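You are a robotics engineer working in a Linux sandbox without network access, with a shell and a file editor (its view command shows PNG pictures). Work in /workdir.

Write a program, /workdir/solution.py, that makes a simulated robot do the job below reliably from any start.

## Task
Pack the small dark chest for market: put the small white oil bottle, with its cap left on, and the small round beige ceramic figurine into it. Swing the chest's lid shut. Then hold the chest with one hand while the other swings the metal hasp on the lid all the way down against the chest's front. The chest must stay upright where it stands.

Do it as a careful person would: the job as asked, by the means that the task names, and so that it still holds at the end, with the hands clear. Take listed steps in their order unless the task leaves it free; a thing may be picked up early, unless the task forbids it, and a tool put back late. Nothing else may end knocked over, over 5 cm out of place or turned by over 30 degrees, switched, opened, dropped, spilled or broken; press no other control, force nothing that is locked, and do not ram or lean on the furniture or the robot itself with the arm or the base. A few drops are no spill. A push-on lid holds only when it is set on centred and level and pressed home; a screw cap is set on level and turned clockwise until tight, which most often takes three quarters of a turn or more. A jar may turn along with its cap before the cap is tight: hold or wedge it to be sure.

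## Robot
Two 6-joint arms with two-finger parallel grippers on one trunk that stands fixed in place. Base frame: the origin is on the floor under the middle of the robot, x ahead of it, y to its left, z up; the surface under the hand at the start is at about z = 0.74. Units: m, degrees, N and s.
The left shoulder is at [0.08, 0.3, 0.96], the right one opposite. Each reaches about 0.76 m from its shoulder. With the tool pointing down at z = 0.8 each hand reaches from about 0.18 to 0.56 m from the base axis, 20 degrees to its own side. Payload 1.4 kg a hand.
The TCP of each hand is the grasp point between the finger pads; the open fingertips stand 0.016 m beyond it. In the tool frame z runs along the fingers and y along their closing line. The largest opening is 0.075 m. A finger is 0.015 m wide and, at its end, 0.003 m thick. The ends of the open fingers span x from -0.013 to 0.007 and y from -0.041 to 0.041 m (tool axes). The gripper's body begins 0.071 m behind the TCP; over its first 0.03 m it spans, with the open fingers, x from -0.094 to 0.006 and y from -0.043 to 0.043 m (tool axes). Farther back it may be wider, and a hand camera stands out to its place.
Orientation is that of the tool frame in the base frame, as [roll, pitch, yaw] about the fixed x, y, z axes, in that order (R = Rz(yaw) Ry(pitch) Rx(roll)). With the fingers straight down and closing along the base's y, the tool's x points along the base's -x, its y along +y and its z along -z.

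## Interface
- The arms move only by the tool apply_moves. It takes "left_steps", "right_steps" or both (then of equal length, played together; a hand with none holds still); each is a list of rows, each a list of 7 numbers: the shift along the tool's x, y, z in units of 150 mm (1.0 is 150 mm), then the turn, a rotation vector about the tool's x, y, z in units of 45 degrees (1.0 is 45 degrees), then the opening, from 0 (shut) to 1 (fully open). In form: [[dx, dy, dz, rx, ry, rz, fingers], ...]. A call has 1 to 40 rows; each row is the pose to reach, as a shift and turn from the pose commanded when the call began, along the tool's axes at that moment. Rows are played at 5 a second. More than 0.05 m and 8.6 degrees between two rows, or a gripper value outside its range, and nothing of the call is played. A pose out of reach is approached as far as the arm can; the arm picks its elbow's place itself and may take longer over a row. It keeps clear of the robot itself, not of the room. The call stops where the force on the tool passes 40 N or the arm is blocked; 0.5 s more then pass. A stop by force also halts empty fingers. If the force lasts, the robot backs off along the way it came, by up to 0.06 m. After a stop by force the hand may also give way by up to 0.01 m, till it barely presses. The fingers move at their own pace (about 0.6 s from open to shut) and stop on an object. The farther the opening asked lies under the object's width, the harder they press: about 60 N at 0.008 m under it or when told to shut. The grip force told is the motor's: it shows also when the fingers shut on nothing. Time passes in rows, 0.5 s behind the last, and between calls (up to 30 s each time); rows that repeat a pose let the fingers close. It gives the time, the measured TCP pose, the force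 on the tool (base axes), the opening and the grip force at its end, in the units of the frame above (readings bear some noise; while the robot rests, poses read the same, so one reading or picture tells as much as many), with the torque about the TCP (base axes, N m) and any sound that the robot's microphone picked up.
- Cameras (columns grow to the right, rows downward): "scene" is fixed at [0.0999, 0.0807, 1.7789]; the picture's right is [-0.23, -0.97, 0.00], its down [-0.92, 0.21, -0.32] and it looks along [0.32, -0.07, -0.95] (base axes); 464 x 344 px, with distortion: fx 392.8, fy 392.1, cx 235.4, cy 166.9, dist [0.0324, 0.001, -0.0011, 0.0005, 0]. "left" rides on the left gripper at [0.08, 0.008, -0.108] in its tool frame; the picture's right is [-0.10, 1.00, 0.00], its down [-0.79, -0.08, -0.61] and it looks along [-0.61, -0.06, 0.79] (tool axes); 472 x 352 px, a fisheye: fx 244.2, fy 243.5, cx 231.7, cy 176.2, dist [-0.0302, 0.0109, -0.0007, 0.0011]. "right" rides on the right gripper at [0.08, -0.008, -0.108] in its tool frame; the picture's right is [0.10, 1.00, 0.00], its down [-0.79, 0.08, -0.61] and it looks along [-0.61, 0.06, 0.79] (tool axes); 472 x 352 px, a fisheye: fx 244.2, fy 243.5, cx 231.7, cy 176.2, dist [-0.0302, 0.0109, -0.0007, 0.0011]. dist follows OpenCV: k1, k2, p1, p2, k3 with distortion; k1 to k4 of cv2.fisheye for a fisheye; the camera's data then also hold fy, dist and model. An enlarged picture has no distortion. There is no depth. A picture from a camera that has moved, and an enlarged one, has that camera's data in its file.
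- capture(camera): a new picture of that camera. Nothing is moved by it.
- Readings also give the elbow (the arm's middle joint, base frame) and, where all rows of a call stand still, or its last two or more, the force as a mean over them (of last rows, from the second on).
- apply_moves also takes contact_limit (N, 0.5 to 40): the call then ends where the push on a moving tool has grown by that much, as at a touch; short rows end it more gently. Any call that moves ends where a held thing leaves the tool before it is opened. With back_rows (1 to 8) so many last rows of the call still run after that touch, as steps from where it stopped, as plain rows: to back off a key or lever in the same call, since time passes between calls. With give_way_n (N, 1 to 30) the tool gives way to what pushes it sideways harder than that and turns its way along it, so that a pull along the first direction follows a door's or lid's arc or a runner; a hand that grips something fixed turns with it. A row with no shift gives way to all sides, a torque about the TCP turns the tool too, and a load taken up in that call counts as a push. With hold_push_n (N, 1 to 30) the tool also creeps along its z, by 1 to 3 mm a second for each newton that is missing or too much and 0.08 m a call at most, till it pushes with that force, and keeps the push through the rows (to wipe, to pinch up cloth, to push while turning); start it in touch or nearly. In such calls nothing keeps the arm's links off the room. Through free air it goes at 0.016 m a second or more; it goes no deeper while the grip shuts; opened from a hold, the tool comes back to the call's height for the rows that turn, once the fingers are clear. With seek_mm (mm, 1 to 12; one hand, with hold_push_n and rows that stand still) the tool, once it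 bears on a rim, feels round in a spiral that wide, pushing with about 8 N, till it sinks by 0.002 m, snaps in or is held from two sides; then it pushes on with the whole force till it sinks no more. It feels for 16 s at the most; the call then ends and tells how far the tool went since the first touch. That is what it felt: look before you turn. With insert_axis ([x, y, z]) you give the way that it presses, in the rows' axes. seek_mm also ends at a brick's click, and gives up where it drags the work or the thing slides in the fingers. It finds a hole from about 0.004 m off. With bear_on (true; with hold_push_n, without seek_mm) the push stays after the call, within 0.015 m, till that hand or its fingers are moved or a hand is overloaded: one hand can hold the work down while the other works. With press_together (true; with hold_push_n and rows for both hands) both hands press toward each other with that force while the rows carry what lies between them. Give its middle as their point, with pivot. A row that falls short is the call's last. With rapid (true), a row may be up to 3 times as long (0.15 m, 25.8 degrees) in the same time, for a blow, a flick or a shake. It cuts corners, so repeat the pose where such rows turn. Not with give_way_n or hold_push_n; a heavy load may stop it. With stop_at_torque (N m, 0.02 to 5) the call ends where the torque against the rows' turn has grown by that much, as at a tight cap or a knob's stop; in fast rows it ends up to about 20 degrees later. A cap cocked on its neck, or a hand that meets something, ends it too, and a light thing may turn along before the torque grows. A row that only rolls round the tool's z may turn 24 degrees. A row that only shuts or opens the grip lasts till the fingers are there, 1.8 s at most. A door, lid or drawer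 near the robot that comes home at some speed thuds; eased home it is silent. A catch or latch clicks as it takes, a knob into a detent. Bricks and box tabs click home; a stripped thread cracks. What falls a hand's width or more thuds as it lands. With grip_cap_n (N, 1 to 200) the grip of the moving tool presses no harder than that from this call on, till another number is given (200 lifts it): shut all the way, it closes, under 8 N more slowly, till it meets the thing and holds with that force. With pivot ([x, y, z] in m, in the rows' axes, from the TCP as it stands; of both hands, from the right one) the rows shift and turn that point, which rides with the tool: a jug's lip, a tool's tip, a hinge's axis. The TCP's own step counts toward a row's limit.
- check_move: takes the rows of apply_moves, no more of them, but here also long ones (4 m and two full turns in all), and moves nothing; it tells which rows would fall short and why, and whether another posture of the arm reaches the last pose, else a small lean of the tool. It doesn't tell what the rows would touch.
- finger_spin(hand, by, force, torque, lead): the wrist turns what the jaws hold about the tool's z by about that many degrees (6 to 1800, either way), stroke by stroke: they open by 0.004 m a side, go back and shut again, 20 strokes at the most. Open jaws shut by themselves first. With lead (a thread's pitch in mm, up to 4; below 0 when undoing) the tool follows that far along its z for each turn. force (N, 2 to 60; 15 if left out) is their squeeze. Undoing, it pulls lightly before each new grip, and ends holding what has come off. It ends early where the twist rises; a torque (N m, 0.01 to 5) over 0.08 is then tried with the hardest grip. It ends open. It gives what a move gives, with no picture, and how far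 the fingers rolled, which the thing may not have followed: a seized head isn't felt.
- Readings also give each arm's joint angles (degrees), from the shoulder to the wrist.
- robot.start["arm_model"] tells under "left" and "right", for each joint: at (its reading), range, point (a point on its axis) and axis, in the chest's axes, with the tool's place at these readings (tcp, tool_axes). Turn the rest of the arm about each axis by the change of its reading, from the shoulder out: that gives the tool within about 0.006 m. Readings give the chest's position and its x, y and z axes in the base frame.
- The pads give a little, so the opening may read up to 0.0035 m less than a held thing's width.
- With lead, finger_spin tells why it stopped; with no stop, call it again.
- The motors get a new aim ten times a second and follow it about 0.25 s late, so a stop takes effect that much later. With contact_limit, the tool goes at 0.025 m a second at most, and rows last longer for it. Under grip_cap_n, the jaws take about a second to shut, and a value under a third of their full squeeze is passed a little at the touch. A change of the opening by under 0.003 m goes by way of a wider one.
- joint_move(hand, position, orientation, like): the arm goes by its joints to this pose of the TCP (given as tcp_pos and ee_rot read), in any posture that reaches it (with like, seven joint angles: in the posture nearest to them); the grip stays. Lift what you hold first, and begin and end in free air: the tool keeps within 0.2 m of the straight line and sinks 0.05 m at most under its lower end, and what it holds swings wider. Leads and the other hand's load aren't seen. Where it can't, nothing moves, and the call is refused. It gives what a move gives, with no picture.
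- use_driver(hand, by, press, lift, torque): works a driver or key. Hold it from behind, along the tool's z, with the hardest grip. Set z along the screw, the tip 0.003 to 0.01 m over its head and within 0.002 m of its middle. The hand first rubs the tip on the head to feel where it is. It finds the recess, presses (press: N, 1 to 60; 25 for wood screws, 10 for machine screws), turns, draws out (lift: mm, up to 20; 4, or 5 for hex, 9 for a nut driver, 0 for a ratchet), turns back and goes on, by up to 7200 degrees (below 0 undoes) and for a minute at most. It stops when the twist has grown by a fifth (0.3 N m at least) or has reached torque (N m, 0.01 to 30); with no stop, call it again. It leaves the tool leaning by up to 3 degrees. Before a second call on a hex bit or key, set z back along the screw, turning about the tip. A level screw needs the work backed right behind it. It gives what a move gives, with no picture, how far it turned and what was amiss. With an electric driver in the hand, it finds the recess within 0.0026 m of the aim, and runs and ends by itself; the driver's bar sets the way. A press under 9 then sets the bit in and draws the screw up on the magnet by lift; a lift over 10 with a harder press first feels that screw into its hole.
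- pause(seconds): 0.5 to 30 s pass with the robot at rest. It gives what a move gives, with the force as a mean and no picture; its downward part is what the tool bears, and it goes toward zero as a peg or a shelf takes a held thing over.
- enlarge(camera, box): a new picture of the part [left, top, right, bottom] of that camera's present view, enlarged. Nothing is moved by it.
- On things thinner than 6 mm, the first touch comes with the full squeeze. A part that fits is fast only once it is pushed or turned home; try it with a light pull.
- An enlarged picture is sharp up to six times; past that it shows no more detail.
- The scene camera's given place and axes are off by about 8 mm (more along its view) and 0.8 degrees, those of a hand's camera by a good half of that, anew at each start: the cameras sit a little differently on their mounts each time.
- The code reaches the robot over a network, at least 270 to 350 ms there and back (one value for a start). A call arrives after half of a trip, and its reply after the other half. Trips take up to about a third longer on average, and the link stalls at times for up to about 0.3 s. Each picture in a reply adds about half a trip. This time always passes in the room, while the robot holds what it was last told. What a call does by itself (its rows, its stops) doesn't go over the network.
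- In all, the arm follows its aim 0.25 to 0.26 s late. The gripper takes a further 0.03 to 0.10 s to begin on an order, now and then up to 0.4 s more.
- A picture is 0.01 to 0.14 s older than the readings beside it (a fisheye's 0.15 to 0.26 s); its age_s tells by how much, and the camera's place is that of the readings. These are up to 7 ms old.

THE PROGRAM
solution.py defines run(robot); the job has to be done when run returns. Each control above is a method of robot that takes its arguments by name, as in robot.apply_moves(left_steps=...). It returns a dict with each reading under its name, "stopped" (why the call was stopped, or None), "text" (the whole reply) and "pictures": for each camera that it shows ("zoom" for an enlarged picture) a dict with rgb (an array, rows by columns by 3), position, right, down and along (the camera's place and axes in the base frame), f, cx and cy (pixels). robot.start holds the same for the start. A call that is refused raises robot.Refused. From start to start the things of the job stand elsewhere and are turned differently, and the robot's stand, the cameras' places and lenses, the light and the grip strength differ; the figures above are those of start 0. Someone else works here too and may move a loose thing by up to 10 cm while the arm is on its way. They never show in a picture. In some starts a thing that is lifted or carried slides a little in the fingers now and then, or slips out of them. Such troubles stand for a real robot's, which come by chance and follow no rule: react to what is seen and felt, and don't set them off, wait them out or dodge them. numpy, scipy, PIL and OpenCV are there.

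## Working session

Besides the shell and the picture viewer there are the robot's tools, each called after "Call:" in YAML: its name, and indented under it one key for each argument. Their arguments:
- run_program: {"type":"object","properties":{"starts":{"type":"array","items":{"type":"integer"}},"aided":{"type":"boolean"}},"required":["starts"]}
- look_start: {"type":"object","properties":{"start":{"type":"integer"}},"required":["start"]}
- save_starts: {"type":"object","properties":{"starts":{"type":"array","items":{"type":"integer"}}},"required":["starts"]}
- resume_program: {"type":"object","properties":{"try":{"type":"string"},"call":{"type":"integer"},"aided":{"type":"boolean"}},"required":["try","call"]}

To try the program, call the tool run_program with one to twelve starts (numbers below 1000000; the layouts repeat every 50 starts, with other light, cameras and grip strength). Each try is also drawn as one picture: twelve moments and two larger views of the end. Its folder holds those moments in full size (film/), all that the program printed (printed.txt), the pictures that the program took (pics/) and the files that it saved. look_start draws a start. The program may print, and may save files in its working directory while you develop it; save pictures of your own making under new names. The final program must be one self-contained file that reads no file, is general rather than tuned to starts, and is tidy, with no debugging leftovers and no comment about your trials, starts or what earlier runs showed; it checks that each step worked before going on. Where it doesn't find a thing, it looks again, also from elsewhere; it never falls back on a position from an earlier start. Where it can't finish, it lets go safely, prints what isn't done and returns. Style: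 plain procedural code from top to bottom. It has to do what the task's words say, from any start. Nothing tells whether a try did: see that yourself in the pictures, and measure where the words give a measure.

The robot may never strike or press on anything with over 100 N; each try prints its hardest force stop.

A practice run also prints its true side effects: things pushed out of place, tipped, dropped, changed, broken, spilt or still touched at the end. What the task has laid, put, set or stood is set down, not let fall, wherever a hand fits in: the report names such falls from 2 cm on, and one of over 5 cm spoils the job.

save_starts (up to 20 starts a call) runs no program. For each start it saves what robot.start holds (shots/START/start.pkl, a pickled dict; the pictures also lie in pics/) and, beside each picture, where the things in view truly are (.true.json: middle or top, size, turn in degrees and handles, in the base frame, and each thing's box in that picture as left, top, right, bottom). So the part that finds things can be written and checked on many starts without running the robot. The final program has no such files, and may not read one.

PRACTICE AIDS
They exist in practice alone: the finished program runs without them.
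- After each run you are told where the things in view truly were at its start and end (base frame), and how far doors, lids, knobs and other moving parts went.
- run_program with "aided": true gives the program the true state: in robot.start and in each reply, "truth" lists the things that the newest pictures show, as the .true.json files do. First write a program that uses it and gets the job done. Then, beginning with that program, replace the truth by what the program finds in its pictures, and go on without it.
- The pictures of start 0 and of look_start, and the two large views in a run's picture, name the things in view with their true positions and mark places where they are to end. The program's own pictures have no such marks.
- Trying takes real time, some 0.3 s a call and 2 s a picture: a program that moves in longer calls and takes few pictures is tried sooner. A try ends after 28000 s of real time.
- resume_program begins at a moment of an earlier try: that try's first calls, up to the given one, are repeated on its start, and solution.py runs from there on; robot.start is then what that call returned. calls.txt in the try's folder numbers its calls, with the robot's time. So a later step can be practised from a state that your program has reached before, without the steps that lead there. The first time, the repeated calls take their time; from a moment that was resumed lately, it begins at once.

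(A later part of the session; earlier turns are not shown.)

```bash
cd /workdir; ls; ls dev; wc -l dev/*.py; cat dev/p1_geometry.py
```

```text
dev
g1.py
g2.py
g3.py
g4.py
g5.py
g6.py
hand_fits.pkl
mont.py
pics
runs
shots
solution.py
start0
t1.py
t10.py
t11.py
t12.py
t13.py
t2.py
t3.py
t4.py
t5.py
t6.py
t7.py
t8.py
t9.py
tab.py
thing_views.pkl
v1.py
base.py
old_p1.py
old_p2.py
p1_geometry.py
p2_vision.py
p3_arms.py
p4_look.py
p5_plan.py
x1.py
x2.py
x3.py
x4.py
x5.py
x6.py
   80 dev/base.py
   98 dev/old_p1.py
  186 dev/old_p2.py
  143 dev/p1_geometry.py
  229 dev/p2_vision.py
  135 dev/p3_arms.py
  174 dev/p4_look.py
  139 dev/p5_plan.py
   36 dev/x1.py
   21 dev/x2.py
   23 dev/x3.py
   30 dev/x4.py
   29 dev/x5.py
   30 dev/x6.py
 1353 total
"""Pack the oil bottle and the figurine into the chest, ease the lid shut, hold the chest and swing the hasp down.

Lengths are in metres and angles in degrees. A pose is a pair (position, rotation matrix).
The chest's frame has its origin under the middle of the box, x towards its back, y to its left and z up.
"""
from types import SimpleNamespace

import cv2
import numpy as np
from scipy.spatial.transform import Rotation

SIDE = {"left": 1, "right": -1}
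TABLE = 0.74
FULL_OPENING = 0.075
UP = np.array([0.0, 0.0, 1.0])

# An arm: its links, the limits of its six joints, and how far each joint trails its command through friction.
ARM_BASE, SHOULDER, LINKS = np.array([0.06, 0.3, 0.9602]), 0.02, np.array([0.2639, 0.2523, 0.0741])
WRIST_IN_TOOL = np.array([-0.044, 0.0, -0.166])
LOWEST, HIGHEST = np.array([-145, -85, 12, -72, -86, -116]), np.array([145, 115, 159, 100, 86, 116])
TRAIL = np.array([0.17, 0.5, 0.48, 0.38, 0.32, 0.27])
FAST, CARRY, SLOW = 0.03, 0.018, 0.006

# A hand: where the pads take a thing, the fingertip's leading corner, and how much wider than a thing the fingers open.
PADS, TIP = np.array([-0.003, 0.0, 0.005]), np.array([-0.004, 0.0, 0.016])
CLEARANCE, RELEASE, GRIP_FORCE = 0.026, 0.007, 30

# The chest: half depth, half width, height of the rim, and the lid's section as (from the hinge, above its underside).
DEPTH, WIDTH, RIM, WALL, FLOOR = 0.05, 0.07, 0.135, 0.007, 0.008
LID_OPEN = 100.0
LID_ANGLES = np.arange(100.0, 54, -5)
LID_SECTION = [(0.0, 0.0), (0.003, 0.019), (0.0097, 0.031), (0.021, 0.039), (0.035, 0.0438), (0.05, 0.045),
               (0.065, 0.0438), (0.079, 0.039), (0.0903, 0.031), (0.097, 0.019), (0.1, 0.0)]
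HASP_OPEN, HASP_LENGTH, HASP_LIP, HASP_HALF_WIDTH = 120.0, 0.048, 0.012, 0.011

# The two things are round: each is two convex parts, given as rings of (radius, height).
# Each is gripped near its top and goes into its own part of the chest.
BOTTLE = SimpleNamespace(name="bottle", radius=0.015, height=0.086, grip_height=0.078, grip_width=0.024, warmth=-30,
                         mark=(0.014, 0.078), lying=(0.015, 90), spot=np.array([0.016, -0.039]),
                         rings=[[(0.0137, 0.0), (0.015, 0.002), (0.015, 0.0513), (0.0076, 0.0655)],
                                [(0.0115, 0.0655), (0.012, 0.07), (0.012, 0.085), (0.011, 0.086)]])
FIGURINE = SimpleNamespace(name="figurine", radius=0.0275, height=0.075, grip_height=0.058, grip_width=0.027, warmth=12,
                           mark=(0.026, 0.025), lying=(0.03, 103), spot=np.array([0.006, 0.012]),
                           rings=[[(0.019, 0.0), (0.0275, 0.0147), (0.023, 0.034), (0.009, 0.047)],
                                  [(0.009, 0.047), (0.0133, 0.058), (0.0035, 0.075)]])


# ---------------------------------------------------------------- geometry

def turn(vector):
    """Rotation matrix of a rotation vector in degrees."""
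    return Rotation.from_rotvec(np.array(vector, float), degrees=True).as_matrix()


def turn_of(matrix):
    return Rotation.from_matrix(matrix).as_rotvec(degrees=True)


def yaw(angle):
    return turn([0, 0, angle])


def heading_of(vector):
    return np.degrees(np.arctan2(vector[1], vector[0]))


def unit(vectors):
    return vectors / (np.linalg.norm(vectors, axis=-1, keepdims=True) + 1e-12)


def aim(heading, tilt, roll=0.0):
    """Tool axes with the fingers raised by tilt from straight down towards the heading."""
    return yaw(heading) @ turn([0, -tilt, 0]) @ np.diag([-1.0, 1.0, -1.0]) @ yaw(roll)


def out_of(frame, points):
    """Points given in a frame, in the axes that the frame itself is given in."""
    return np.asarray(points, float) @ frame[1].T + frame[0]


def into(frame, points):
    return (np.asarray(points, float) - frame[0]) @ frame[1]


def chain(frame, pose):
    return out_of(frame, pose[0]), frame[1] @ pose[1]


def seen_from(frame, pose):
    return into(frame, pose[0]), frame[1].T @ pose[1]


def shifted(pose, shift):
    return pose[0] + shift, pose[1]


def turned(pose, vector, pivot):
    swing = turn(vector)
    return pivot + swing @ (pose[0] - pivot), swing @ pose[1]


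def apart(first, second):
    """Distance and angle between two poses."""
    return np.linalg.norm(second[0] - first[0]), np.linalg.norm(turn_of(first[1].T @ second[1]))


def turn_between(first, second):
    """The shortest turn that takes one direction to another."""
    axis = np.cross(first, second)
    return unit(axis) * np.degrees(np.arctan2(np.linalg.norm(axis), np.dot(first, second)))


def lid_frame(angle):
    """The lid in the chest's frame: x towards its hinge, z out of its dome."""
    return np.array([DEPTH, 0.0, RIM + 0.001]), turn([0, angle, 0])


def hasp_frame(lid, angle):
    """The hasp in the chest's frame: it hangs along -z from its pivot, and its lip stands out along -x."""
    return out_of(lid_frame(lid), [-2 * DEPTH - 0.004, 0, 0.009]), turn([0, lid + angle, 0])


def finger_section(z):
    """Where a finger's slanted edge lies along the tool's x, and how thick the finger is, at this place along its z."""
    edge = np.interp(z, [-0.052, -0.048, -0.042, -0.03, -0.012, 0.016], [-0.094, -0.075, -0.062, -0.047, -0.031, -0.007])
    return edge, np.interp(z, [-0.052, -0.012, 0.016], [0.024, 0.008, 0.003])


def finger_points(opening, side, step=0.004):
    """Points on the surface of one finger, in the tool's frame."""
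    points = []
    for z in np.arange(0.016, -0.0761, -step):
        edge, thickness = finger_section(z)
        points += [(x, side * (opening / 2 + thickness), z) for x in np.linspace(edge, 0.006, 6)]
        points += [(x, side * opening / 2, z) for x in (edge, 0.006)]
    return np.array(points)


def palm_points():
    """Points on the gripper's body and the wrist, in the tool's frame."""
    plate = [(x, y, z) for x in np.linspace(-0.094, 0.006, 6) for y in np.linspace(-0.043, 0.043, 5) for z in (-0.071, -0.095)]
    motor = [(-0.044 + 0.032 * np.cos(a), 0.032 * np.sin(a), z) for a in np.radians(range(0, 360, 45)) for z in (-0.12, -0.15, -0.18)]
    return np.array(plate + motor)
```

```bash
cd /workdir; cat dev/p2_vision.py
```

```text
# ---------------------------------------------------------------- pictures and outlines

def camera_frame(picture):
    return picture["position"], np.column_stack([picture["right"], picture["down"], picture["along"]])


def taken_from(picture, frame):
    return dict(picture, position=frame[0], right=frame[1][:, 0], down=frame[1][:, 1], along=frame[1][:, 2])


def project(picture, points):
    """Pixels at which points of the base frame appear."""
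    x, y, z = np.moveaxis(into(camera_frame(picture), points), -1, 0)
    k = picture.get("dist")
    if picture.get("model") == "fisheye":
        off_axis = np.hypot(x, y) + 1e-12
        angle = np.arctan2(off_axis, z)
        gain = angle * np.polyval([k[3], k[2], k[1], k[0], 1], angle ** 2) / off_axis
        x, y = x * gain, y * gain
    else:
        x, y = x / np.maximum(z, 1e-3), y / np.maximum(z, 1e-3)
        if k is not None:
            r2 = x * x + y * y
            gain = np.polyval([k[4], k[1], k[0], 1], r2)
            x, y = (x * gain + 2 * k[2] * x * y + k[3] * (r2 + 2 * x * x),
                    y * gain + 2 * k[3] * x * y + k[2] * (r2 + 2 * y * y))
    return np.stack([picture["cx"] + picture["f"] * x, picture["cy"] + picture.get("fy", picture["f"]) * y], -1)


def sight_line(picture, pixel):
    """Direction in the base frame along which a pixel looks."""
    lens = np.array([[picture["f"], 0, picture["cx"]], [0, picture.get("fy", picture["f"]), picture["cy"]], [0, 0, 1]])
    undistort = cv2.fisheye.undistortPoints if picture.get("model") == "fisheye" else cv2.undistortPoints
    x, y = undistort(np.array([[pixel]], float), lens, np.array(picture.get("dist", np.zeros(4)), float))[0, 0]
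    return unit(camera_frame(picture)[1] @ [x, y, 1.0])


def lightness(picture):
    """Brightness on a scale on which a step of 1 is a clear edge in any light."""
    grey = cv2.GaussianBlur(picture["rgb"].astype(np.float32).mean(2), (0, 0), 0.7)
    return 9 * np.sqrt((grey + 3) / np.percentile(grey, 85)).astype(np.float32)


def unlike(picture, thing):
    """How little each pixel has of the thing's colour, whatever the shade.

    The figurine is yellower than the table. The bottle is bluer, and its cap is much darker.
    """
    rgb = cv2.GaussianBlur(picture["rgb"].astype(np.float32), (0, 0), 0.8)
    red, green, blue = np.moveaxis(np.log(rgb + 10), -1, 0)
    image = thing.warmth * (blue - (red + green) / 2)
    if thing is BOTTLE:
        image += 7 * np.minimum(rgb.mean(2) / np.percentile(rgb, 70), 0.55)
    return image.astype(np.float32)


def sample(image, pixels):
    pixels = np.asarray(pixels, np.float32)
    return cv2.remap(image, pixels[..., 0], pixels[..., 1], cv2.INTER_LINEAR, borderMode=cv2.BORDER_REPLICATE)


def edge_points(start, end, bright, step):
    """Rows of (point, direction along the edge, direction to its bright side) for a straight edge."""
    start, end = np.asarray(start, float), np.asarray(end, float)
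    count = max(1, round(np.linalg.norm(end - start) / step))
    return [(start + (end - start) * (i + 0.5) / count, unit(end - start), bright) for i in range(count)]


def silhouette(parts, eye, step):
    """The outline that convex parts, given by their corners, show together to an eye; it is dark on the inside."""
    view = unit(np.vstack(parts).mean(0) - eye)
    across = unit(np.cross(view, [0.13, 0.27, 0.95]))

    def flat(points):
        rays = points - eye
        return (1000 * rays @ np.column_stack([across, np.cross(view, across)]) / np.maximum(rays @ view, 1e-3)[:, None]).astype(np.float32)

    rims = [part[cv2.convexHull(flat(part), returnPoints=False)[:, 0]] for part in parts]
    outline = []
    for rim in rims:
        rows = []
        for start, end in zip(rim, np.roll(rim, -1, 0)):
            outward = unit(np.cross(end - start, start - eye))
            rows += edge_points(start, end, outward * np.sign(outward @ (start - rim.mean(0))), step)
        rows = np.array(rows)
        for other in (flat(other) for other in rims if other is not rim):
            rows = rows[[cv2.pointPolygonTest(other, (float(x), float(y)), False) < 0 for x, y in flat(rows[:, 0])]]
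        outline.append(rows)
    return np.concatenate(outline)


def chest_outline(eye, lid):
    """The dark chest's silhouette and the edges of the pale straps on those walls that face the eye."""
    box = np.array([(x * (DEPTH - dx), y * (WIDTH - dy), RIM / 2 + z * (RIM / 2 - dz))
                    for x in (-1, 1) for y in (-1, 1) for z in (-1, 1) for dx, dy, dz in 0.0012 * (1 - np.eye(3))])
    dome = out_of(lid_frame(lid), [(-along, y, up) for along, up in LID_SECTION for y in (-WIDTH, WIDTH)])
    rows = list(silhouette([box, dome], eye, 0.007))
    front = -DEPTH - 0.001
    if eye[0] < front - 0.1 * np.linalg.norm(eye):
        for y, bright in ((-0.0508, 1), (-0.0402, -1), (0.0402, 1), (0.0508, -1)):
            rows += edge_points((front, y, 0.004), (front, y, 0.13), (0, bright, 0), 0.01)
    wall = np.sign(eye[1]) * (WIDTH + 0.001)
    if abs(eye[1]) > WIDTH + 0.2 * np.linalg.norm(eye):
        for z, bright in ((0.012, -1), (0.0625, 1), (0.0725, -1), (0.123, 1)):
            rows += edge_points((-0.045, wall, z), (0.045, wall, z), (0, 0, bright), 0.01)
    return np.array(rows)


def thing_parts(thing):
    angles = np.radians(range(0, 360, 15))
    return [np.array([(r * np.cos(a), r * np.sin(a), z) for r, z in rings for a in angles]) for rings in thing.rings]


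def thing_outline(eye, thing):
    return silhouette(thing_parts(thing), eye, 0.003)


def finger_outline(opening):
    """The edges of its own dark fingers that a hand's camera sees against the table."""
    rows = []
    for side in (1, -1):
        outer = [(0.006, side * (opening / 2 + thickness), z) for z, thickness in ((0.012, 0.0032), (-0.0117, 0.0074), (-0.046, 0.0217))]
        inner = [(x, side * opening / 2, z) for z, x in ((0.012, -0.0103), (0.0, -0.017), (-0.03, -0.0365))]
        for line, bright, step in ((outer, side, 0.003), (inner, -side, 0.004)):
            for start, end in zip(line, line[1:]):
                rows += edge_points(start, end, (0, bright, 0), step)
        tip = [(0.006, side * (opening / 2 + thickness), 0.0152) for thickness in (0.0007, 0.0015)]
        rows += edge_points(*tip, (1, 0, 1), 0.0003)
    return np.array(rows)


def cover(picture, parts, margin):
    """True where convex parts, given by their corners, fill the picture."""
    mask = np.zeros(picture["rgb"].shape[:2], np.uint8)
    for points in parts:
        cv2.fillConvexPoly(mask, cv2.convexHull(np.clip(project(picture, points), -5000, 5000).astype(np.int32)), 1)
    size = 2 * int(np.radians(margin) * picture["f"]) + 1
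    return cv2.dilate(mask, np.ones((size, size), np.uint8)) > 0


def draw_outline(picture, outline, pose, hidden):
    """Points of an outline that the picture can show at this pose, their pixels, and unit steps to their bright side."""
    rows = outline(into(pose, picture["position"]))
    pixels, along, bright = (project(picture, out_of(pose, rows[:, 0] + shift)) for shift in (0, 1e-4 * rows[:, 1], 1e-4 * rows[:, 2]))
    normals = unit((along - pixels) @ [[0, 1], [-1, 0]])
    normals *= np.sign(np.sum(normals * (bright - pixels), 1))[:, None]
    height, width = picture["rgb"].shape[:2]
    keep = np.all((pixels > 3) & (pixels < [width - 4, height - 4]), 1)
    if hidden is not None:
        keep[keep] = ~hidden[pixels[keep, 1].astype(int), pixels[keep, 0].astype(int)]
    return rows[keep, 0], pixels[keep], normals[keep]


def search(picture, image, outline, guesses, span, stride, hidden=None):
    """Slide each guess's outline over the picture by up to span pixels; gives (score, pose, guess), best first."""
    soft = cv2.GaussianBlur(image, (0, 0), 0.6 * stride)
    slope = [np.pad(cv2.Sobel(soft, cv2.CV_32F, dx, 1 - dx) * (stride / 4) * (1 if hidden is None else ~hidden), span + 1) for dx in (1, 0)]
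    steps = np.arange(-span, span + 1, stride)
    shifts = np.stack(np.meshgrid(steps, steps), -1).reshape(-1, 2)
    found = []
    for guess in guesses:
        _, pixels, normals = draw_outline(picture, outline, guess, None)
        if len(pixels) < 12:
            continue
        columns, rows = np.moveaxis(np.round(pixels).astype(int) + span + 1 + shifts[:, None], -1, 0)
        scores = np.clip(slope[0][rows, columns] * normals[:, 0] + slope[1][rows, columns] * normals[:, 1], -0.3, 1).sum(1)
        scores /= np.sqrt(len(pixels))
        middle = pixels.mean(0)
        swing = turn_between(sight_line(picture, middle), sight_line(picture, middle + shifts[scores.argmax()]))
        found.append((scores.max(), turned(guess, swing, picture["position"]), guess))
    return sorted(found, key=lambda item: -item[0])


def fit(picture, image, outline, pose, guess, pivot, shift_spread, turn_spread, reach, hidden=None):
    """Pull an outline onto the picture's edges, within reach pixels.

    The result may differ from the guess by about the given shift and the given turn round the pivot.
    Gives the pose, the share of the outline that lies on an edge, and the number of its points that do.
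    """
    spread = np.concatenate([np.broadcast_to(shift_spread, 3), np.broadcast_to(turn_spread, 3)]).astype(float)

    def moved(change):
        return shifted(turned(guess, change[3:], pivot), change[:3])

    change = np.concatenate([np.zeros(3), turn_of(pose[1] @ guess[1].T)])
    change[:3] = pose[0] - moved(change)[0]
    for limit in np.maximum(reach * np.array([1, 1, 0.7, 0.5, 0.35, 0.25, 0.25]), 2.5):
        points, pixels, normals = draw_outline(picture, outline, moved(change), hidden)
        if len(points) < 12:
            return moved(change), 0.0, 0
        offsets = np.arange(-limit - 1.5, limit + 1.6, 0.5)
        profiles = sample(image, pixels[:, None] + offsets[:, None] * normals[:, None])
        steps, offsets = profiles[:, 6:] - profiles[:, :-6], offsets[3:-3]
        peak = (np.minimum(steps, 1 + 0.2 * steps) * np.exp(-0.5 * (offsets / limit) ** 2)).argmax(1)
        height = steps[np.arange(len(peak)), peak]
        crest = np.maximum(steps - 0.6 * height[:, None], 0) * (abs(offsets - offsets[peak, None]) <= 2) + 1e-9
        misses = crest @ offsets / crest.sum(1)
        strength = np.clip(1.5 * height - 0.4, 0, 1)
        slopes = np.column_stack([np.sum((project(picture, out_of(moved(change + nudge), points)) - pixels) * normals, 1)
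                                  for nudge in np.diag(spread * 1e-3)]) * 1e3
        update = np.zeros(6)
        for _ in range(4):
            weights = strength / (1 + ((misses - slopes @ update) / (0.3 * limit)) ** 2) / (0.5 * limit) ** 2
            update = np.linalg.solve(slopes.T * weights @ slopes + np.eye(6), slopes.T * weights @ misses - change / spread)
        change = change + update * spread
    hits = (abs(misses - slopes @ update) < max(1.0, 0.3 * limit)) * strength
    return moved(change), hits.mean(), hits.sum()


def spots(image, radius):
    """Pixels at which the image has a dark spot of about this radius, the clearest first."""
    soft = cv2.GaussianBlur(image, (0, 0), 0.15 * radius)
    ring = [np.roll(soft, np.round(1.8 * radius * yaw(angle)[:2, 0]).astype(int), (0, 1)) for angle in range(0, 360, 24)]
    score = np.sort(ring, 0)[2] - cv2.GaussianBlur(image, (0, 0), 0.4 * radius)
    rows, columns = np.nonzero((score == cv2.dilate(score, np.ones((int(3 * radius),) * 2))) & (score > 0.6))
    return np.column_stack([columns, rows])[np.argsort(-score[rows, columns])]


def at_height(picture, direction, height):
    """Where a line of sight comes down to this height."""
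    return picture["position"] + direction * (height - picture["position"][2]) / min(direction[2], -1e-3)


def stood_like(picture, pose, guess, middle):
    """The guess, moved at its own height until its middle is seen where the pose has it."""
    point = out_of(guess, middle)
    return shifted(guess, at_height(picture, out_of(pose, middle) - picture["position"], point[2]) - point)
```

```bash
cd /workdir; cat dev/p3_arms.py dev/p4_look.py
```

```text
# ---------------------------------------------------------------- the arms

class Setback(Exception):
    """A step did not work out; the text says what was seen or felt."""


def joints_for(hand, pose):
    """Swing, shoulder, elbow bend, wrist pitch, wrist yaw and roll for a pose; out of reach, the elbow is straight."""
    wrist = out_of(pose, WRIST_IN_TOOL) - ARM_BASE * [1, SIDE[hand], 1]
    axes = yaw(-heading_of(wrist)) @ pose[1]
    pitch, sideways = np.degrees([np.arctan2(axes[0, 2], axes[2, 2]) % (2 * np.pi), np.arcsin(np.clip(axes[1, 2], -1, 1))])
    out = np.hypot(*wrist[:2]) - SHOULDER - LINKS[2] * np.sin(np.radians(pitch))
    up = wrist[2] - LINKS[2] * np.cos(np.radians(pitch))
    bend = np.arccos(np.clip((out ** 2 + up ** 2 - LINKS[0] ** 2 - LINKS[1] ** 2) / (2 * LINKS[0] * LINKS[1]), -1, 1))
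    shoulder, bend = np.degrees([np.arctan2(out, up) - np.arctan2(LINKS[1] * np.sin(bend), LINKS[0] + LINKS[1] * np.cos(bend)), bend])
    roll = heading_of(turn([sideways, 0, 0]) @ turn([0, -pitch, 0]) @ axes[:, 0])
    return np.array([heading_of(wrist), shoulder, bend, pitch - shoulder - bend, sideways, roll])


def pose_for(hand, joints):
    pitches = np.cumsum(joints[1:4])
    reach = [SHOULDER + np.sin(np.radians(pitches)) @ LINKS, 0, np.cos(np.radians(pitches)) @ LINKS]
    axes = yaw(joints[0]) @ turn([0, pitches[2], 0]) @ turn([-joints[4], 0, 0]) @ yaw(joints[5])
    return ARM_BASE * [1, SIDE[hand], 1] + yaw(joints[0]) @ reach - axes @ WRIST_IN_TOOL, axes


def read_pose(reading, hand):
    return np.array(reading[hand + "_tcp_pos"], float), Rotation.from_euler("xyz", reading[hand + "_ee_rot"], degrees=True).as_matrix()


def true_pose(rig, hand):
    """The hand's reading, corrected by how far off its camera last found it."""
    (position, axes), (shift, swing) = read_pose(rig.reading, hand), rig.drift[hand]
    return position + shift, axes @ swing


def joints_to_read(rig, hand, pose):
    shift, swing = rig.drift[hand]
    return joints_for(hand, (pose[0] - shift, pose[1] @ swing.T))


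def strain(rig, hand, pose):
    """A cost that grows as a pose brings any joint near its limit."""
    joints = joints_to_read(rig, hand, pose)
    room = np.minimum(joints - LOWEST, HIGHEST - joints)
    return 0.08 * np.exp(-room / 6).sum() + (room.min() < 0)


def within_reach(rig, hand, pose):
    """The pose, with the fingers raised or lowered about their closing line as far as the arm needs to reach it."""
    leans = range(-20, 50, 2)
    poses = [(pose[0], pose[1] @ turn([0, -lean, 0])) for lean in leans]
    return poses[np.argmin([strain(rig, hand, leaning) + 0.002 * abs(lean) for lean, leaning in zip(leans, poses)])]


def in_steps(paths, step, angle):
    """Paths of equal length, cut alike into steps no longer than given, without their first poses."""
    steps = {hand: [] for hand in paths}
    for legs in zip(*(zip(path, path[1:]) for path in paths.values())):
        count = max(1, int(np.ceil(max(max(np.divide(apart(*leg), (step, angle))) for leg in legs))))
        for hand, (start, end) in zip(paths, legs):
            swing = turn_of(start[1].T @ end[1])
            steps[hand] += [(start[0] + part * (end[0] - start[0]), start[1] @ turn(part * swing)) for part in np.arange(1, count + 1) / count]
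    return steps


def against_friction(rig, hand, poses):
    """Commands for these poses, with each joint led ahead by what it trails in the direction in which it turns."""
    joints = joints_for(hand, read_pose(rig.reading, hand))
    lead = np.clip(joints_for(hand, rig.command[hand]) - joints, -TRAIL - 1, TRAIL + 1)
    commands = [rig.command[hand]]
    for pose in poses:
        before, joints = joints, np.clip(joints_to_read(rig, hand, pose), LOWEST, HIGHEST)
        lead = np.clip(lead + 3 * (joints - before), np.minimum(lead, -TRAIL), np.maximum(lead, TRAIL))
        commands.append(pose_for(hand, joints + lead))
    return commands


def play(rig, commands, **options):
    """Send commands, one per row; any stop of the arms is a setback."""
    had = {hand: rig.command[hand] for hand in commands}
    rows = {hand + "_steps": [[*shift / 0.15, *turn_of(axes) / 45, rig.opening[hand] / FULL_OPENING]
                              for shift, axes in (seen_from(had[hand], pose) for pose in poses)] for hand, poses in commands.items()}
    rig.reading = rig.robot.apply_moves(**{name: np.array(steps).tolist() for name, steps in rows.items()}, **options)
    for hand, poses in commands.items():
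        rig.command[hand] = read_pose(rig.reading, hand) if rig.reading["stopped"] else poses[-1]
    if rig.reading["stopped"]:
        raise Setback("the move was stopped: " + str(rig.reading["stopped"]))


def move(rig, paths, step=FAST):
    """Move one hand or both along straight legs, by about step in each row."""
    poses = in_steps({hand: [true_pose(rig, hand)] + path for hand, path in paths.items()}, step, 220 * step)
    commands = in_steps({hand: against_friction(rig, hand, poses[hand]) for hand in paths}, 0.048, 8.4)
    for first in range(0, len(next(iter(commands.values()))), 38):
        play(rig, {hand: part + part[-1:] for hand in paths for part in [commands[hand][first:first + 38]]})


def go(rig, hand, path, step=FAST, tolerance=0.004):
    """Move one hand, then make up for what it is still short of the last pose."""
    move(rig, {hand: path}, step)
    for _ in range(3):
        distance, angle = apart(true_pose(rig, hand), path[-1])
        if distance < tolerance and angle < 600 * tolerance:
            break
        move(rig, {hand: path[-1:]}, SLOW)
    note('go', hand, (true_pose(rig, hand)[0] - path[-1][0]) * 1000, apart(true_pose(rig, hand), path[-1])[1], _)  # DEV


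def set_fingers(rig, hand, opening, **options):
    rig.opening[hand] = min(opening, FULL_OPENING)
    play(rig, {hand: [rig.command[hand]] * 6}, **options)
    return rig.reading[hand + "_opening"]


def route(rig, hand, goal, height):
    """A way to the goal that rises to this height and keeps in front of the open lid."""
    ends = [seen_from(rig.chest, pose) for pose in (true_pose(rig, hand), goal)]
    raised = [(np.maximum(position, [-9, -9, height]), axes) for position, axes in ends]
    in_front = [(np.minimum(position, [-0.03, 9, 9]), axes) for position, axes in raised]
    if abs(ends[0][0][1] - ends[1][0][1]) < 0.03:
        in_front = []
    return [within_reach(rig, hand, chain(rig.chest, pose)) for pose in (raised[0], *in_front, raised[1])] + [goal]


def rest_pose(hand):
    """Out of the scene camera's view, high over the table."""
    return np.array([0.22, 0.52 * SIDE[hand], TABLE + 0.22]), aim(45 * SIDE[hand], 20)


def rest(rig, hand):
    if apart(true_pose(rig, hand), rest_pose(hand))[0] > 0.05:
        move(rig, {hand: route(rig, hand, rest_pose(hand), 0.22)})


# ---------------------------------------------------------------- looking

def as_truly_taken(rig, camera, picture, reading):
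    """A picture whose camera was placed by this reading, with that camera put where it now truly is."""
    if camera == "scene":
        return picture
    in_tool = chain(rig.mount[camera], seen_from(read_pose(reading, camera), camera_frame(picture)))
    return taken_from(picture, chain(true_pose(rig, camera), in_tool))


def whole_view(rig, camera):
    return as_truly_taken(rig, camera, rig.robot.capture(camera=camera)["pictures"][camera], rig.reading)


def close_view(rig, camera, centre, radius):
    lens = as_truly_taken(rig, camera, rig.robot.start["pictures"][camera], rig.robot.start)
    size = np.array(lens["rgb"].shape[1::-1])
    half = min(lens["f"] * np.arctan2(radius, np.linalg.norm(centre - lens["position"])), size[1] / 2 - 1)
    middle = np.clip(project(lens, centre), half, size - half)
    box = [int(edge) for edge in (*(middle - half), *(middle + half))]
    return as_truly_taken(rig, camera, rig.robot.enlarge(camera=camera, box=box)["pictures"]["zoom"], rig.reading)


def behind_hand(rig, camera, picture, also=()):
    """What a hand itself hides from its camera."""
    if camera == "scene":
        return None
    opening = rig.reading[camera + "_opening"]
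    parts = [finger_points(opening, 1), finger_points(opening, -1), palm_points(), *also]
    return cover(picture, [out_of(true_pose(rig, camera), part) for part in parts], 0.8)


def calibrate(rig, hand):
    """Find how the hand's camera sits on its mount from where it sees the open fingers against the table."""
    side, best = SIDE[hand], 0.0
    outline = finger_outline(FULL_OPENING)
    for place in (None, (-0.02, 0.24 * side, 0.22), (0.0, 0.3 * side, 0.2), (-0.04, 0.17 * side, 0.22)):
        if place is None:
            picture, tool = rig.robot.start["pictures"][hand], read_pose(rig.robot.start, hand)
        else:
            view = within_reach(rig, hand, chain(rig.chest, (np.array(place), aim(10 * side, 5))))
            move(rig, {hand: route(rig, hand, view, 0.22)})
            picture, tool = rig.robot.capture(camera=hand)["pictures"][hand], read_pose(rig.reading, hand)
        image = lightness(picture)
        _, pose, _ = search(picture, image, lambda eye: outline, [tool], 24, 2)[0]
        pose = shifted(tool, out_of(pose, [0, 0, -0.02]) - out_of(tool, [0, 0, -0.02]))
        for reach in (10, 4):
            pose, share, _ = fit(picture, image, lambda eye: outline, pose, tool, picture["position"], 0.005, 0.4, reach)
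        note('mount', hand, seen_from(pose, tool)[0] * 1000, share)  # DEV
        if share > best:
            best, rig.mount[hand] = share, seen_from(pose, tool)
        if best > 0.88:
            break
    rest(rig, hand)
    if best < 0.6:
        raise Setback(f"the {hand} camera does not make out its fingers")


def find_chest(rig):
    """Locate the chest with the scene camera: near where it was last seen, else anywhere in front of the robot."""
    def outline(eye):
        return chest_outline(eye, rig.lid)

    def best_fit(picture, guesses, span, stride):
        image = lightness(picture)
        poses = [stood_like(picture, pose, guess, [0, 0, 0.1]) for _, pose, guess in search(picture, image, outline, guesses, span, stride)[:4]]
        fits = [fit(picture, image, outline, pose, pose, pose[0], (0.02, 0.02, 0.015), (0.8, 0.8, 10), 2 * stride) for pose in poses]
        (position, axes), share, _ = max(fits, key=lambda result: result[2])
        return (np.array([*position[:2], TABLE]), yaw(heading_of(axes[:, 0]))), share

    for attempt in range(3):
        guess = rig.chest
        if guess is None or attempt:
            picture = whole_view(rig, "scene")
            guesses = [(np.array([x, y, TABLE]), yaw(angle)) for x in (0.38, 0.58) for y in (-0.2, 0.0, 0.2) for angle in range(-60, 61, 10)]
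            guess, _ = best_fit(picture, guesses, int(0.12 * picture["f"]), 2)
        pose, share = best_fit(close_view(rig, "scene", out_of(guess, [0.02, 0, 0.1]), 0.15), [guess], 24, 4)
        note('scene chest', pose[0], heading_of(pose[1][:, 0]), share)  # DEV
        if share > 0.55:
            rig.chest = pose
            return
    raise Setback("the chest is not to be seen")


def sight_chest(rig, hand):
    """Correct the hand's readings by where its camera sees the chest. Tells whether it did see it."""
    def outline(eye):
        return chest_outline(eye, rig.lid)

    picture, tool = whole_view(rig, hand), true_pose(rig, hand)
    load = [out_of(rig.load.pose, part) for part in thing_parts(rig.load.thing)] if rig.load and rig.load.hand == hand else []
    image, hidden, eye = lightness(picture), behind_hand(rig, hand, picture, load), picture["position"]
    guesses = [turned(rig.chest, roll * unit(rig.chest[0] + 0.1 * UP - eye), eye) for roll in (-4, 0, 4)]
    poses = [rig.chest] + [pose for _, pose, _ in search(picture, image, outline, guesses, 48, 3, hidden)]
    fits = [fit(picture, image, outline, pose, rig.chest, tool[0], 0.012, 4, 8, hidden) for pose in poses]
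    pose, share, hits = max(fits, key=lambda result: result[2])
    tool, read = chain(rig.chest, seen_from(pose, tool)), read_pose(rig.reading, hand)
    distance, angle = apart(read, tool)
    note('sight chest', hand, (tool[0] - true_pose(rig, hand)[0]) * 1000, turn_of(tool[1] @ true_pose(rig, hand)[1].T), share, hits)  # DEV
    show(picture, outline, pose, hidden)  # DEV
    if share < 0.4 or hits < 45 or distance > 0.07 or angle > 14:
        return False
    rig.drift[hand] = tool[0] - read[0], read[1].T @ tool[1]
    return True


def must_sight_chest(rig, hand):
    if not sight_chest(rig, hand):
        raise Setback(f"the {hand} camera does not see the chest where it should be")


def sight_thing(rig, camera, thing, guesses, leeway, depth_spread, turn_spread):
    """The thing's pose in a close view, within about leeway of one of the guesses, or None if it is not there."""
    def outline(eye):
        return thing_outline(eye, thing)

    middle = [0, 0, thing.height / 2]
    centre = np.mean([out_of(guess, middle) for guess in guesses], 0)
    picture = close_view(rig, camera, centre, 0.055 + leeway)
    image, hidden = unlike(picture, thing), behind_hand(rig, camera, picture)
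    span = int(leeway * picture["f"] / np.linalg.norm(centre - picture["position"]))
    fits = [(None, 0.0, 0)]
    for _, pose, guess in search(picture, image, outline, guesses, span, 3, hidden)[:4]:
        for reach in (12, 5):
            pose, share, hits = fit(picture, image, outline, pose, guess, out_of(guess, middle), (leeway, leeway, depth_spread), turn_spread, reach, hidden)
        fits.append((pose, share, hits))
    pose, share, hits = max(fits, key=lambda result: result[1] * result[2])
    note('sight', thing.name, camera, None if pose is None else (pose[0] * 1000, pose[1][:, 2]), share, hits)  # DEV
    show(picture, outline, pose, hidden)  # DEV
    return pose if share > 0.33 and hits > 16 else None


def resting_poses(thing, picture, pixel):
    """The ways in which the thing can rest on the table with its coloured mark at this pixel: upright first."""
    lying = [(np.array([0, 0, thing.lying[0]]), yaw(angle) @ turn([0, thing.lying[1], 0])) for angle in range(0, 360, 20)]
    poses = []
    for pose in [(np.zeros(3), np.eye(3))] + lying:
        mark = out_of(pose, [0, 0, thing.mark[1]])
        poses.append(shifted(pose, at_height(picture, sight_line(picture, pixel), TABLE + mark[2]) - mark + TABLE * UP))
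    return poses


def look_for(rig, camera, thing):
    """The thing's pose on the table as one camera sees it, or None."""
    picture = whole_view(rig, camera)
    distance = picture["position"][2] - TABLE - thing.mark[1]
    checked = 0
    for pixel in spots(unlike(picture, thing), thing.mark[0] * picture["f"] / distance):
        guesses = resting_poses(thing, picture, pixel)
        x, y, _ = into(rig.chest, guesses[0][0])
        if 0.2 < guesses[0][0][0] < 0.8 and np.hypot(x, y) < 0.45 and (abs(x) > DEPTH or abs(y) > WIDTH) and checked < 6:
            checked += 1
            pose = sight_thing(rig, camera, thing, guesses, 0.02, 0.012, (1, 1, 8))
            if pose is not None:
                return pose
    return None


def find_thing(rig, thing):
    """Look for the thing with the scene camera, then with each hand's camera from a few places."""
    pose = look_for(rig, "scene", thing)
    for hand, x, y in [(hand, x, y * side) for x, y in ((-0.1, 0.17), (0.0, 0.26)) for hand, side in SIDE.items()]:
        if pose is not None:
            break
        view = within_reach(rig, hand, chain(rig.chest, (np.array([x, y, 0.22]), aim(0, 5))))
        move(rig, {hand: route(rig, hand, view, 0.22)})
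        sight_chest(rig, hand)
        pose = look_for(rig, hand, thing)
        rest(rig, hand)
    if pose is None:
        raise Setback(f"the {thing.name} is not to be seen on the table")
    return shifted(pose, (TABLE - min(out_of(pose, np.vstack(thing_parts(thing)))[:, 2])) * UP)
```

```bash
cd /workdir; cat dev/p5_plan.py; cat v1.py; cat t13.py
```

```text
# ---------------------------------------------------------------- choosing grips and places

def overlap(rig, points, margin, apart_from):
    """How far sets of points (in the chest's frame) would have to rise to clear the table, the open chest and the other thing.

    Whatever stands there is taken as wider by the margin.
    """
    x, y, z = np.moveaxis(points, -1, 0)
    beside = abs(y) < WIDTH + margin
    hollow = (abs(x) < DEPTH - WALL - margin) & (abs(y) < WIDTH - WALL - margin)
    height = np.where(hollow, FLOOR, RIM * (beside & (abs(x) < DEPTH + margin)))
    lid = RIM + (x - DEPTH + margin) / np.tan(np.radians(LID_OPEN - 90))
    lid = np.minimum(lid, np.where(abs(y) < HASP_HALF_WIDTH + margin, 0.285, 0.237))
    height = np.where(beside & (x > DEPTH - margin) & (x < 0.115 + margin), lid, height)
    for thing, pose in rig.seen.values():
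        if thing is not apart_from:
            pose = seen_from(rig.chest, pose)
            radii, levels = np.vstack(thing.rings).T
            for level in np.linspace(0.015, thing.height, 6):
                centre, radius = out_of(pose, [0, 0, level]), np.interp(level - 0.007, levels, radii)
                near = np.hypot(x - centre[0], y - centre[1]) < radius + margin
                height = np.where(near, np.maximum(height, centre[2] + radius * np.hypot(*pose[1][:2, 2])), height)
    return (height - z).max(-1)


def hand_points(opening):
    camera = [(x, y, z) for x in (0.065, 0.1) for y in (-0.025, 0.025) for z in (-0.095, -0.135)]
    return np.vstack([finger_points(opening, 1), finger_points(opening, -1), palm_points(), camera])


def plan_release(rig, hand, thing, held, opening):
    """The tool's pose in which a thing held like this comes nearest to standing on the chest's floor, with a cost."""
    body = out_of(held, np.vstack(thing_parts(thing))[::2])
    points = np.vstack([hand_points(opening + RELEASE), body])
    upright = turn(turn_between(aim(0, 30) @ held[1][:, 2], UP)) @ aim(0, 30)
    shifts = np.array([(x, y, 0) for x in np.arange(-0.016, 0.009, 0.004) for y in np.arange(-0.004, 0.009, 0.004)])
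    best = np.inf, None
    for heading in (0, -5, 5, -10, 10, *range(20, 91, 14), *range(-20, -91, -14)):
        for lean in (0, -4, 4):
            axes = yaw(heading) @ turn([0, -lean, 0]) @ upright
            middle = axes @ out_of(held, [0, 0, thing.height / 2])
            position = np.array([*thing.spot - middle[:2], FLOOR - (body @ axes.T)[:, 2].min()])
            cost = 0.0006 * abs(lean) + strain(rig, hand, chain(rig.chest, (position + 0.01 * UP, axes)))
            if cost < best[0]:
                placed = out_of((position, axes), points) + shifts[:, None]
                falls = [np.maximum(overlap(rig, placed, margin, thing), 0) for margin in (0.0025, 0.006)]
                costs = cost + 0.7 * falls[0] + 0.3 * falls[1] + 0.3 * np.linalg.norm(shifts, axis=1)
                choice = costs.argmin()
                if costs[choice] < best[0]:
                    best = costs[choice], chain(rig.chest, (position + shifts[choice] + falls[0][choice] * UP, axes))
    return best


def grip_on(thing, place, heading, tilt):
    axes = aim(heading, tilt)
    return out_of(place, [0, 0, thing.grip_height]) - axes @ PADS, axes


def plan_grip(rig, thing, place, hands):
    """The hand and the pose with which the thing is best picked up, given how it has to go into the chest."""
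    points = hand_points(thing.grip_width + CLEARANCE)
    options = []
    for hand in hands:
        outward = heading_of(place[0] - ARM_BASE * [1, SIDE[hand], 1])
        for tilt in range(25, 56, 5):
            release_cost, _ = plan_release(rig, hand, thing, seen_from(grip_on(thing, place, 0, tilt), place), thing.grip_width)
            for swing in range(-75, 76, 15):
                grip = grip_on(thing, place, outward + swing, tilt)
                placed = into(rig.chest, out_of(grip, points))
                crowding = sum(cost * (overlap(rig, placed, margin, thing) > 0) for margin, cost in ((0.004, 0.5), (0.012, 0.02), (0.025, 0.005)))
                options.append((release_cost + strain(rig, hand, grip) + crowding + 0.00005 * abs(swing), hand, grip))
    cost, hand, grip = min(options, key=lambda option: option[0])
    note('plan grip', thing.name, hand, cost, joints_to_read(rig, hand, grip), heading_of(grip[1][:, 2]), np.degrees(np.arccos(-grip[1][2, 2])))  # DEV
    if cost > 0.5:
        raise Setback(f"no hand can get at the {thing.name}")
    return hand, grip


def easiest(rig, hand, path_for, headings, tilts):
    """Of the paths for these headings (turned towards the other arm) and tilts, the one that suits the arm best; earlier ones are preferred."""
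    options = []
    for rank, heading in enumerate(headings):
        for order, tilt in enumerate(tilts):
            path = [chain(rig.chest, pose) for pose in path_for(SIDE[hand], aim(-SIDE[hand] * heading, tilt))]
            options.append((max(strain(rig, hand, pose) for pose in path) + 0.004 * (rank + order), path))
    return min(options, key=lambda option: option[0])


def pushing_lid(side, axes):
    """A fingertip on the back of the lid, beside the hasp, pushes it over."""
    points = [out_of(lid_frame(angle), [-0.075, 0.05 * side, 0.043]) for angle in LID_ANGLES]
    points[0] = points[0] + [0.02, 0, 0]
    return [(point - axes @ [0, 0, 0.01], axes) for point in points]


def lowering_lid(side, axes):
    """A fingertip under the raised hasp goes ahead of the pushed lid, takes its weight and lets it down."""
    angles = [*np.minimum(LID_ANGLES - 9, 70), *range(40, -11, -5)]
    points = [out_of(hasp_frame(angle, HASP_OPEN), [0.002, -0.002 * side, -0.04]) for angle in angles]
    return [(point - axes @ TIP, axes) for point in points]


def holding_chest(side, axes):
    """Open fingers over the chest's top back corner: one lies against the back wall, the other on the lid."""
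    axes = min((axes @ yaw(roll) for roll in range(-90, 91, 2)), key=lambda rolled: abs(rolled[:, 0] @ unit(np.array([-0.048, 0, 0.059]))))
    fingers = sorted((finger_points(FULL_OPENING, finger) @ axes.T for finger in (1, -1)), key=lambda points: points[:, 2].mean())
    position = np.array([DEPTH, side * (WIDTH - 0.025), RIM]) - fingers[0][np.argmin(side * fingers[0][:, 1])]
    along, above = np.array(LID_SECTION).T
    for _ in range(2):
        lower, upper = (points[abs(points[:, 1]) < WIDTH] for points in (fingers[0] + position, fingers[1] + position))
        position[0] += DEPTH - lower[:, 0].min()
        position[2] += (RIM + 0.001 + np.interp(DEPTH - upper[:, 0], along, above) - upper[:, 2]).max()
    return [(position + shift, axes) for shift in ([0.025, 0.06 * side, 0.025], [0.02, 0, 0.02], [-0.002, 0, 0], [-0.003, 0, -0.015])]


def swinging_hasp(side, axes):
    """A fingertip comes down on the hasp from above and leads it most of the way round its pivot."""
    points = [out_of(hasp_frame(0, angle), [-0.003, 0, -0.036]) for angle in range(125, 19, -15)]
    return [(point - axes @ TIP, axes) for point in [points[0] + [0, 0, 0.035]] + points]


def pressing_hasp(side, axes):
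    """The finger's slanted edge pushes the hasp's lip straight at the chest's front."""
    lip = out_of(hasp_frame(0, 0), [-HASP_LIP, 0, -HASP_LENGTH])
    return [(lip + shift - axes @ [-0.014, 0, 0.007], axes) for shift in ([-0.045, 0, 0.02], [-0.04, 0, 0], [0.003, 0, 0])]


def plan_closing(rig, front, back):
    """The cost and the paths for shutting the lid and the hasp with one hand in front of the chest and the other at its back."""
    plans = {"push": easiest(rig, back, pushing_lid, (65, 75, 55, 45), (70, 80, 60, 90, 50)),
             "hold": easiest(rig, back, holding_chest, (70, 80, 60, 50, 40), (80, 90, 70, 60)),
             "lower": easiest(rig, front, lowering_lid, (35, 25, 45, 55), (75, 85, 65)),
             "swing": easiest(rig, front, swinging_hasp, (35, 25, 45, 55), (50, 60, 70, 40)),
             "press": easiest(rig, front, pressing_hasp, (35, 25, 45, 55), (55, 62, 70, 50))}
    return SimpleNamespace(cost=sum(cost for cost, _ in plans.values()), front=front, back=back,
                           costs={name: round(cost, 3) for name, (cost, _) in plans.items()},  # DEV
                           **{name: path for name, (_, path) in plans.items()})
import pickle,json,glob,time,sys
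import numpy as np
np.set_printoptions(suppress=True,linewidth=170)
exec(''.join(open(f).read() for f in sorted(glob.glob('dev/p[0-9]_*.py'))))
NOTES=[]
def note(*a): NOTES.append(a)
def show(*a): pass
def truthS(s):
    T={}
    for c in ['scene','left','right']:
        for t in json.load(open(f'shots/{s}/pics/000_{c}.true.json'))['things']: T.setdefault(t['name'],t)
    return T
def true_chest(T):
    c=T['small dark chest']; R=yaw(c['yaw']+90)
    return np.array([*c['centre'][:2],0.74])+R@[0.006,0,0],R
def pose_of(r,h): return np.array(r[h+'_tcp_pos'],float),Rotation.from_euler('xyz',r[h+'_ee_rot'],degrees=True).as_matrix()
def overlay(pic,outline,pose,hidden=None,s=2,g=.7,im=None,col=(0,255,0)):
    if im is None:
        im=(255*(pic['rgb']/255.)**g).astype('uint8')
        if hidden is not None: im[hidden,0]=np.minimum(255,im[hidden,0].astype(int)+40)
        im=cv2.resize(im,None,fx=s,fy=s,interpolation=cv2.INTER_CUBIC)
    _,px,n=draw_outline(pic,outline,pose,hidden)
    for p in px: cv2.circle(im,tuple(np.round(((p+.5)*s-.5)*8).astype(int)),9,col,-1,cv2.LINE_AA,3)
    return im
def sheet(ims,out,cols):
    h=max(i.shape[0] for i in ims);w=max(i.shape[1] for i in ims)
    M=np.zeros((h*((len(ims)+cols-1)//cols),w*cols,3),'uint8')
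    for k,i in enumerate(ims): M[k//cols*h:k//cols*h+i.shape[0],k%cols*w:k%cols*w+i.shape[1]]=i
    cv2.imwrite(out,M[...,::-1])
from v1 import *
def mkrig(C):
    return SimpleNamespace(chest=C,lid=100,drift={h:(np.zeros(3),np.eye(3)) for h in SIDE},seen={},load=None)
def ht(C,R): z=C[1].T@R[:,2]; return '%3.0f/%2.0f'%(heading_of(z),np.degrees(np.arccos(-z[2])))
if __name__=='__main__':
 for s in (map(int,sys.argv[1:]) if sys.argv[1:] else range(40)):
    T=truthS(s); C=true_chest(T); rig=mkrig(C); line='%2d %s'%(s,C[0][:2].round(2)); t0=time.time()
    for th,nm in((BOTTLE,'small oil bottle'),(FIGURINE,'cream hen figurine')): rig.seen[th.name]=(th,(np.array([*T[nm]['centre'][:2],TABLE]),np.eye(3)))
    for th in(BOTTLE,FIGURINE):
        P=rig.seen[th.name][1]
        h,g=plan_grip(rig,th,P,SIDE); held=seen_from(g,P); c,rel=plan_release(rig,h,th,held,th.grip_width)
        Q=chain(rel,held); rig.seen[th.name]=(th,Q)
        line+=' | %s %s c%.3f b%2.0f put %s at %s b%2.0f'%(h[0],ht(C,g[1]),NOTES[-1][3],NOTES[-1][4][2],ht(C,rel[1]),(into(C,Q[0])*1000-[0,0,8]).round().astype(int),joints_for(h,rel)[2])
    A,B=plan_closing(rig,'right','left'),plan_closing(rig,'left','right'); p=min(A,B,key=lambda p:p.cost)
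    print(line,'|',p.front[0],'%.3f %.3f'%(A.cost,B.cost),' '.join(ht(C,getattr(p,k)[1][1]) for k in('push','hold','lower','swing','press')),'%.0fs'%(time.time()-t0))
```

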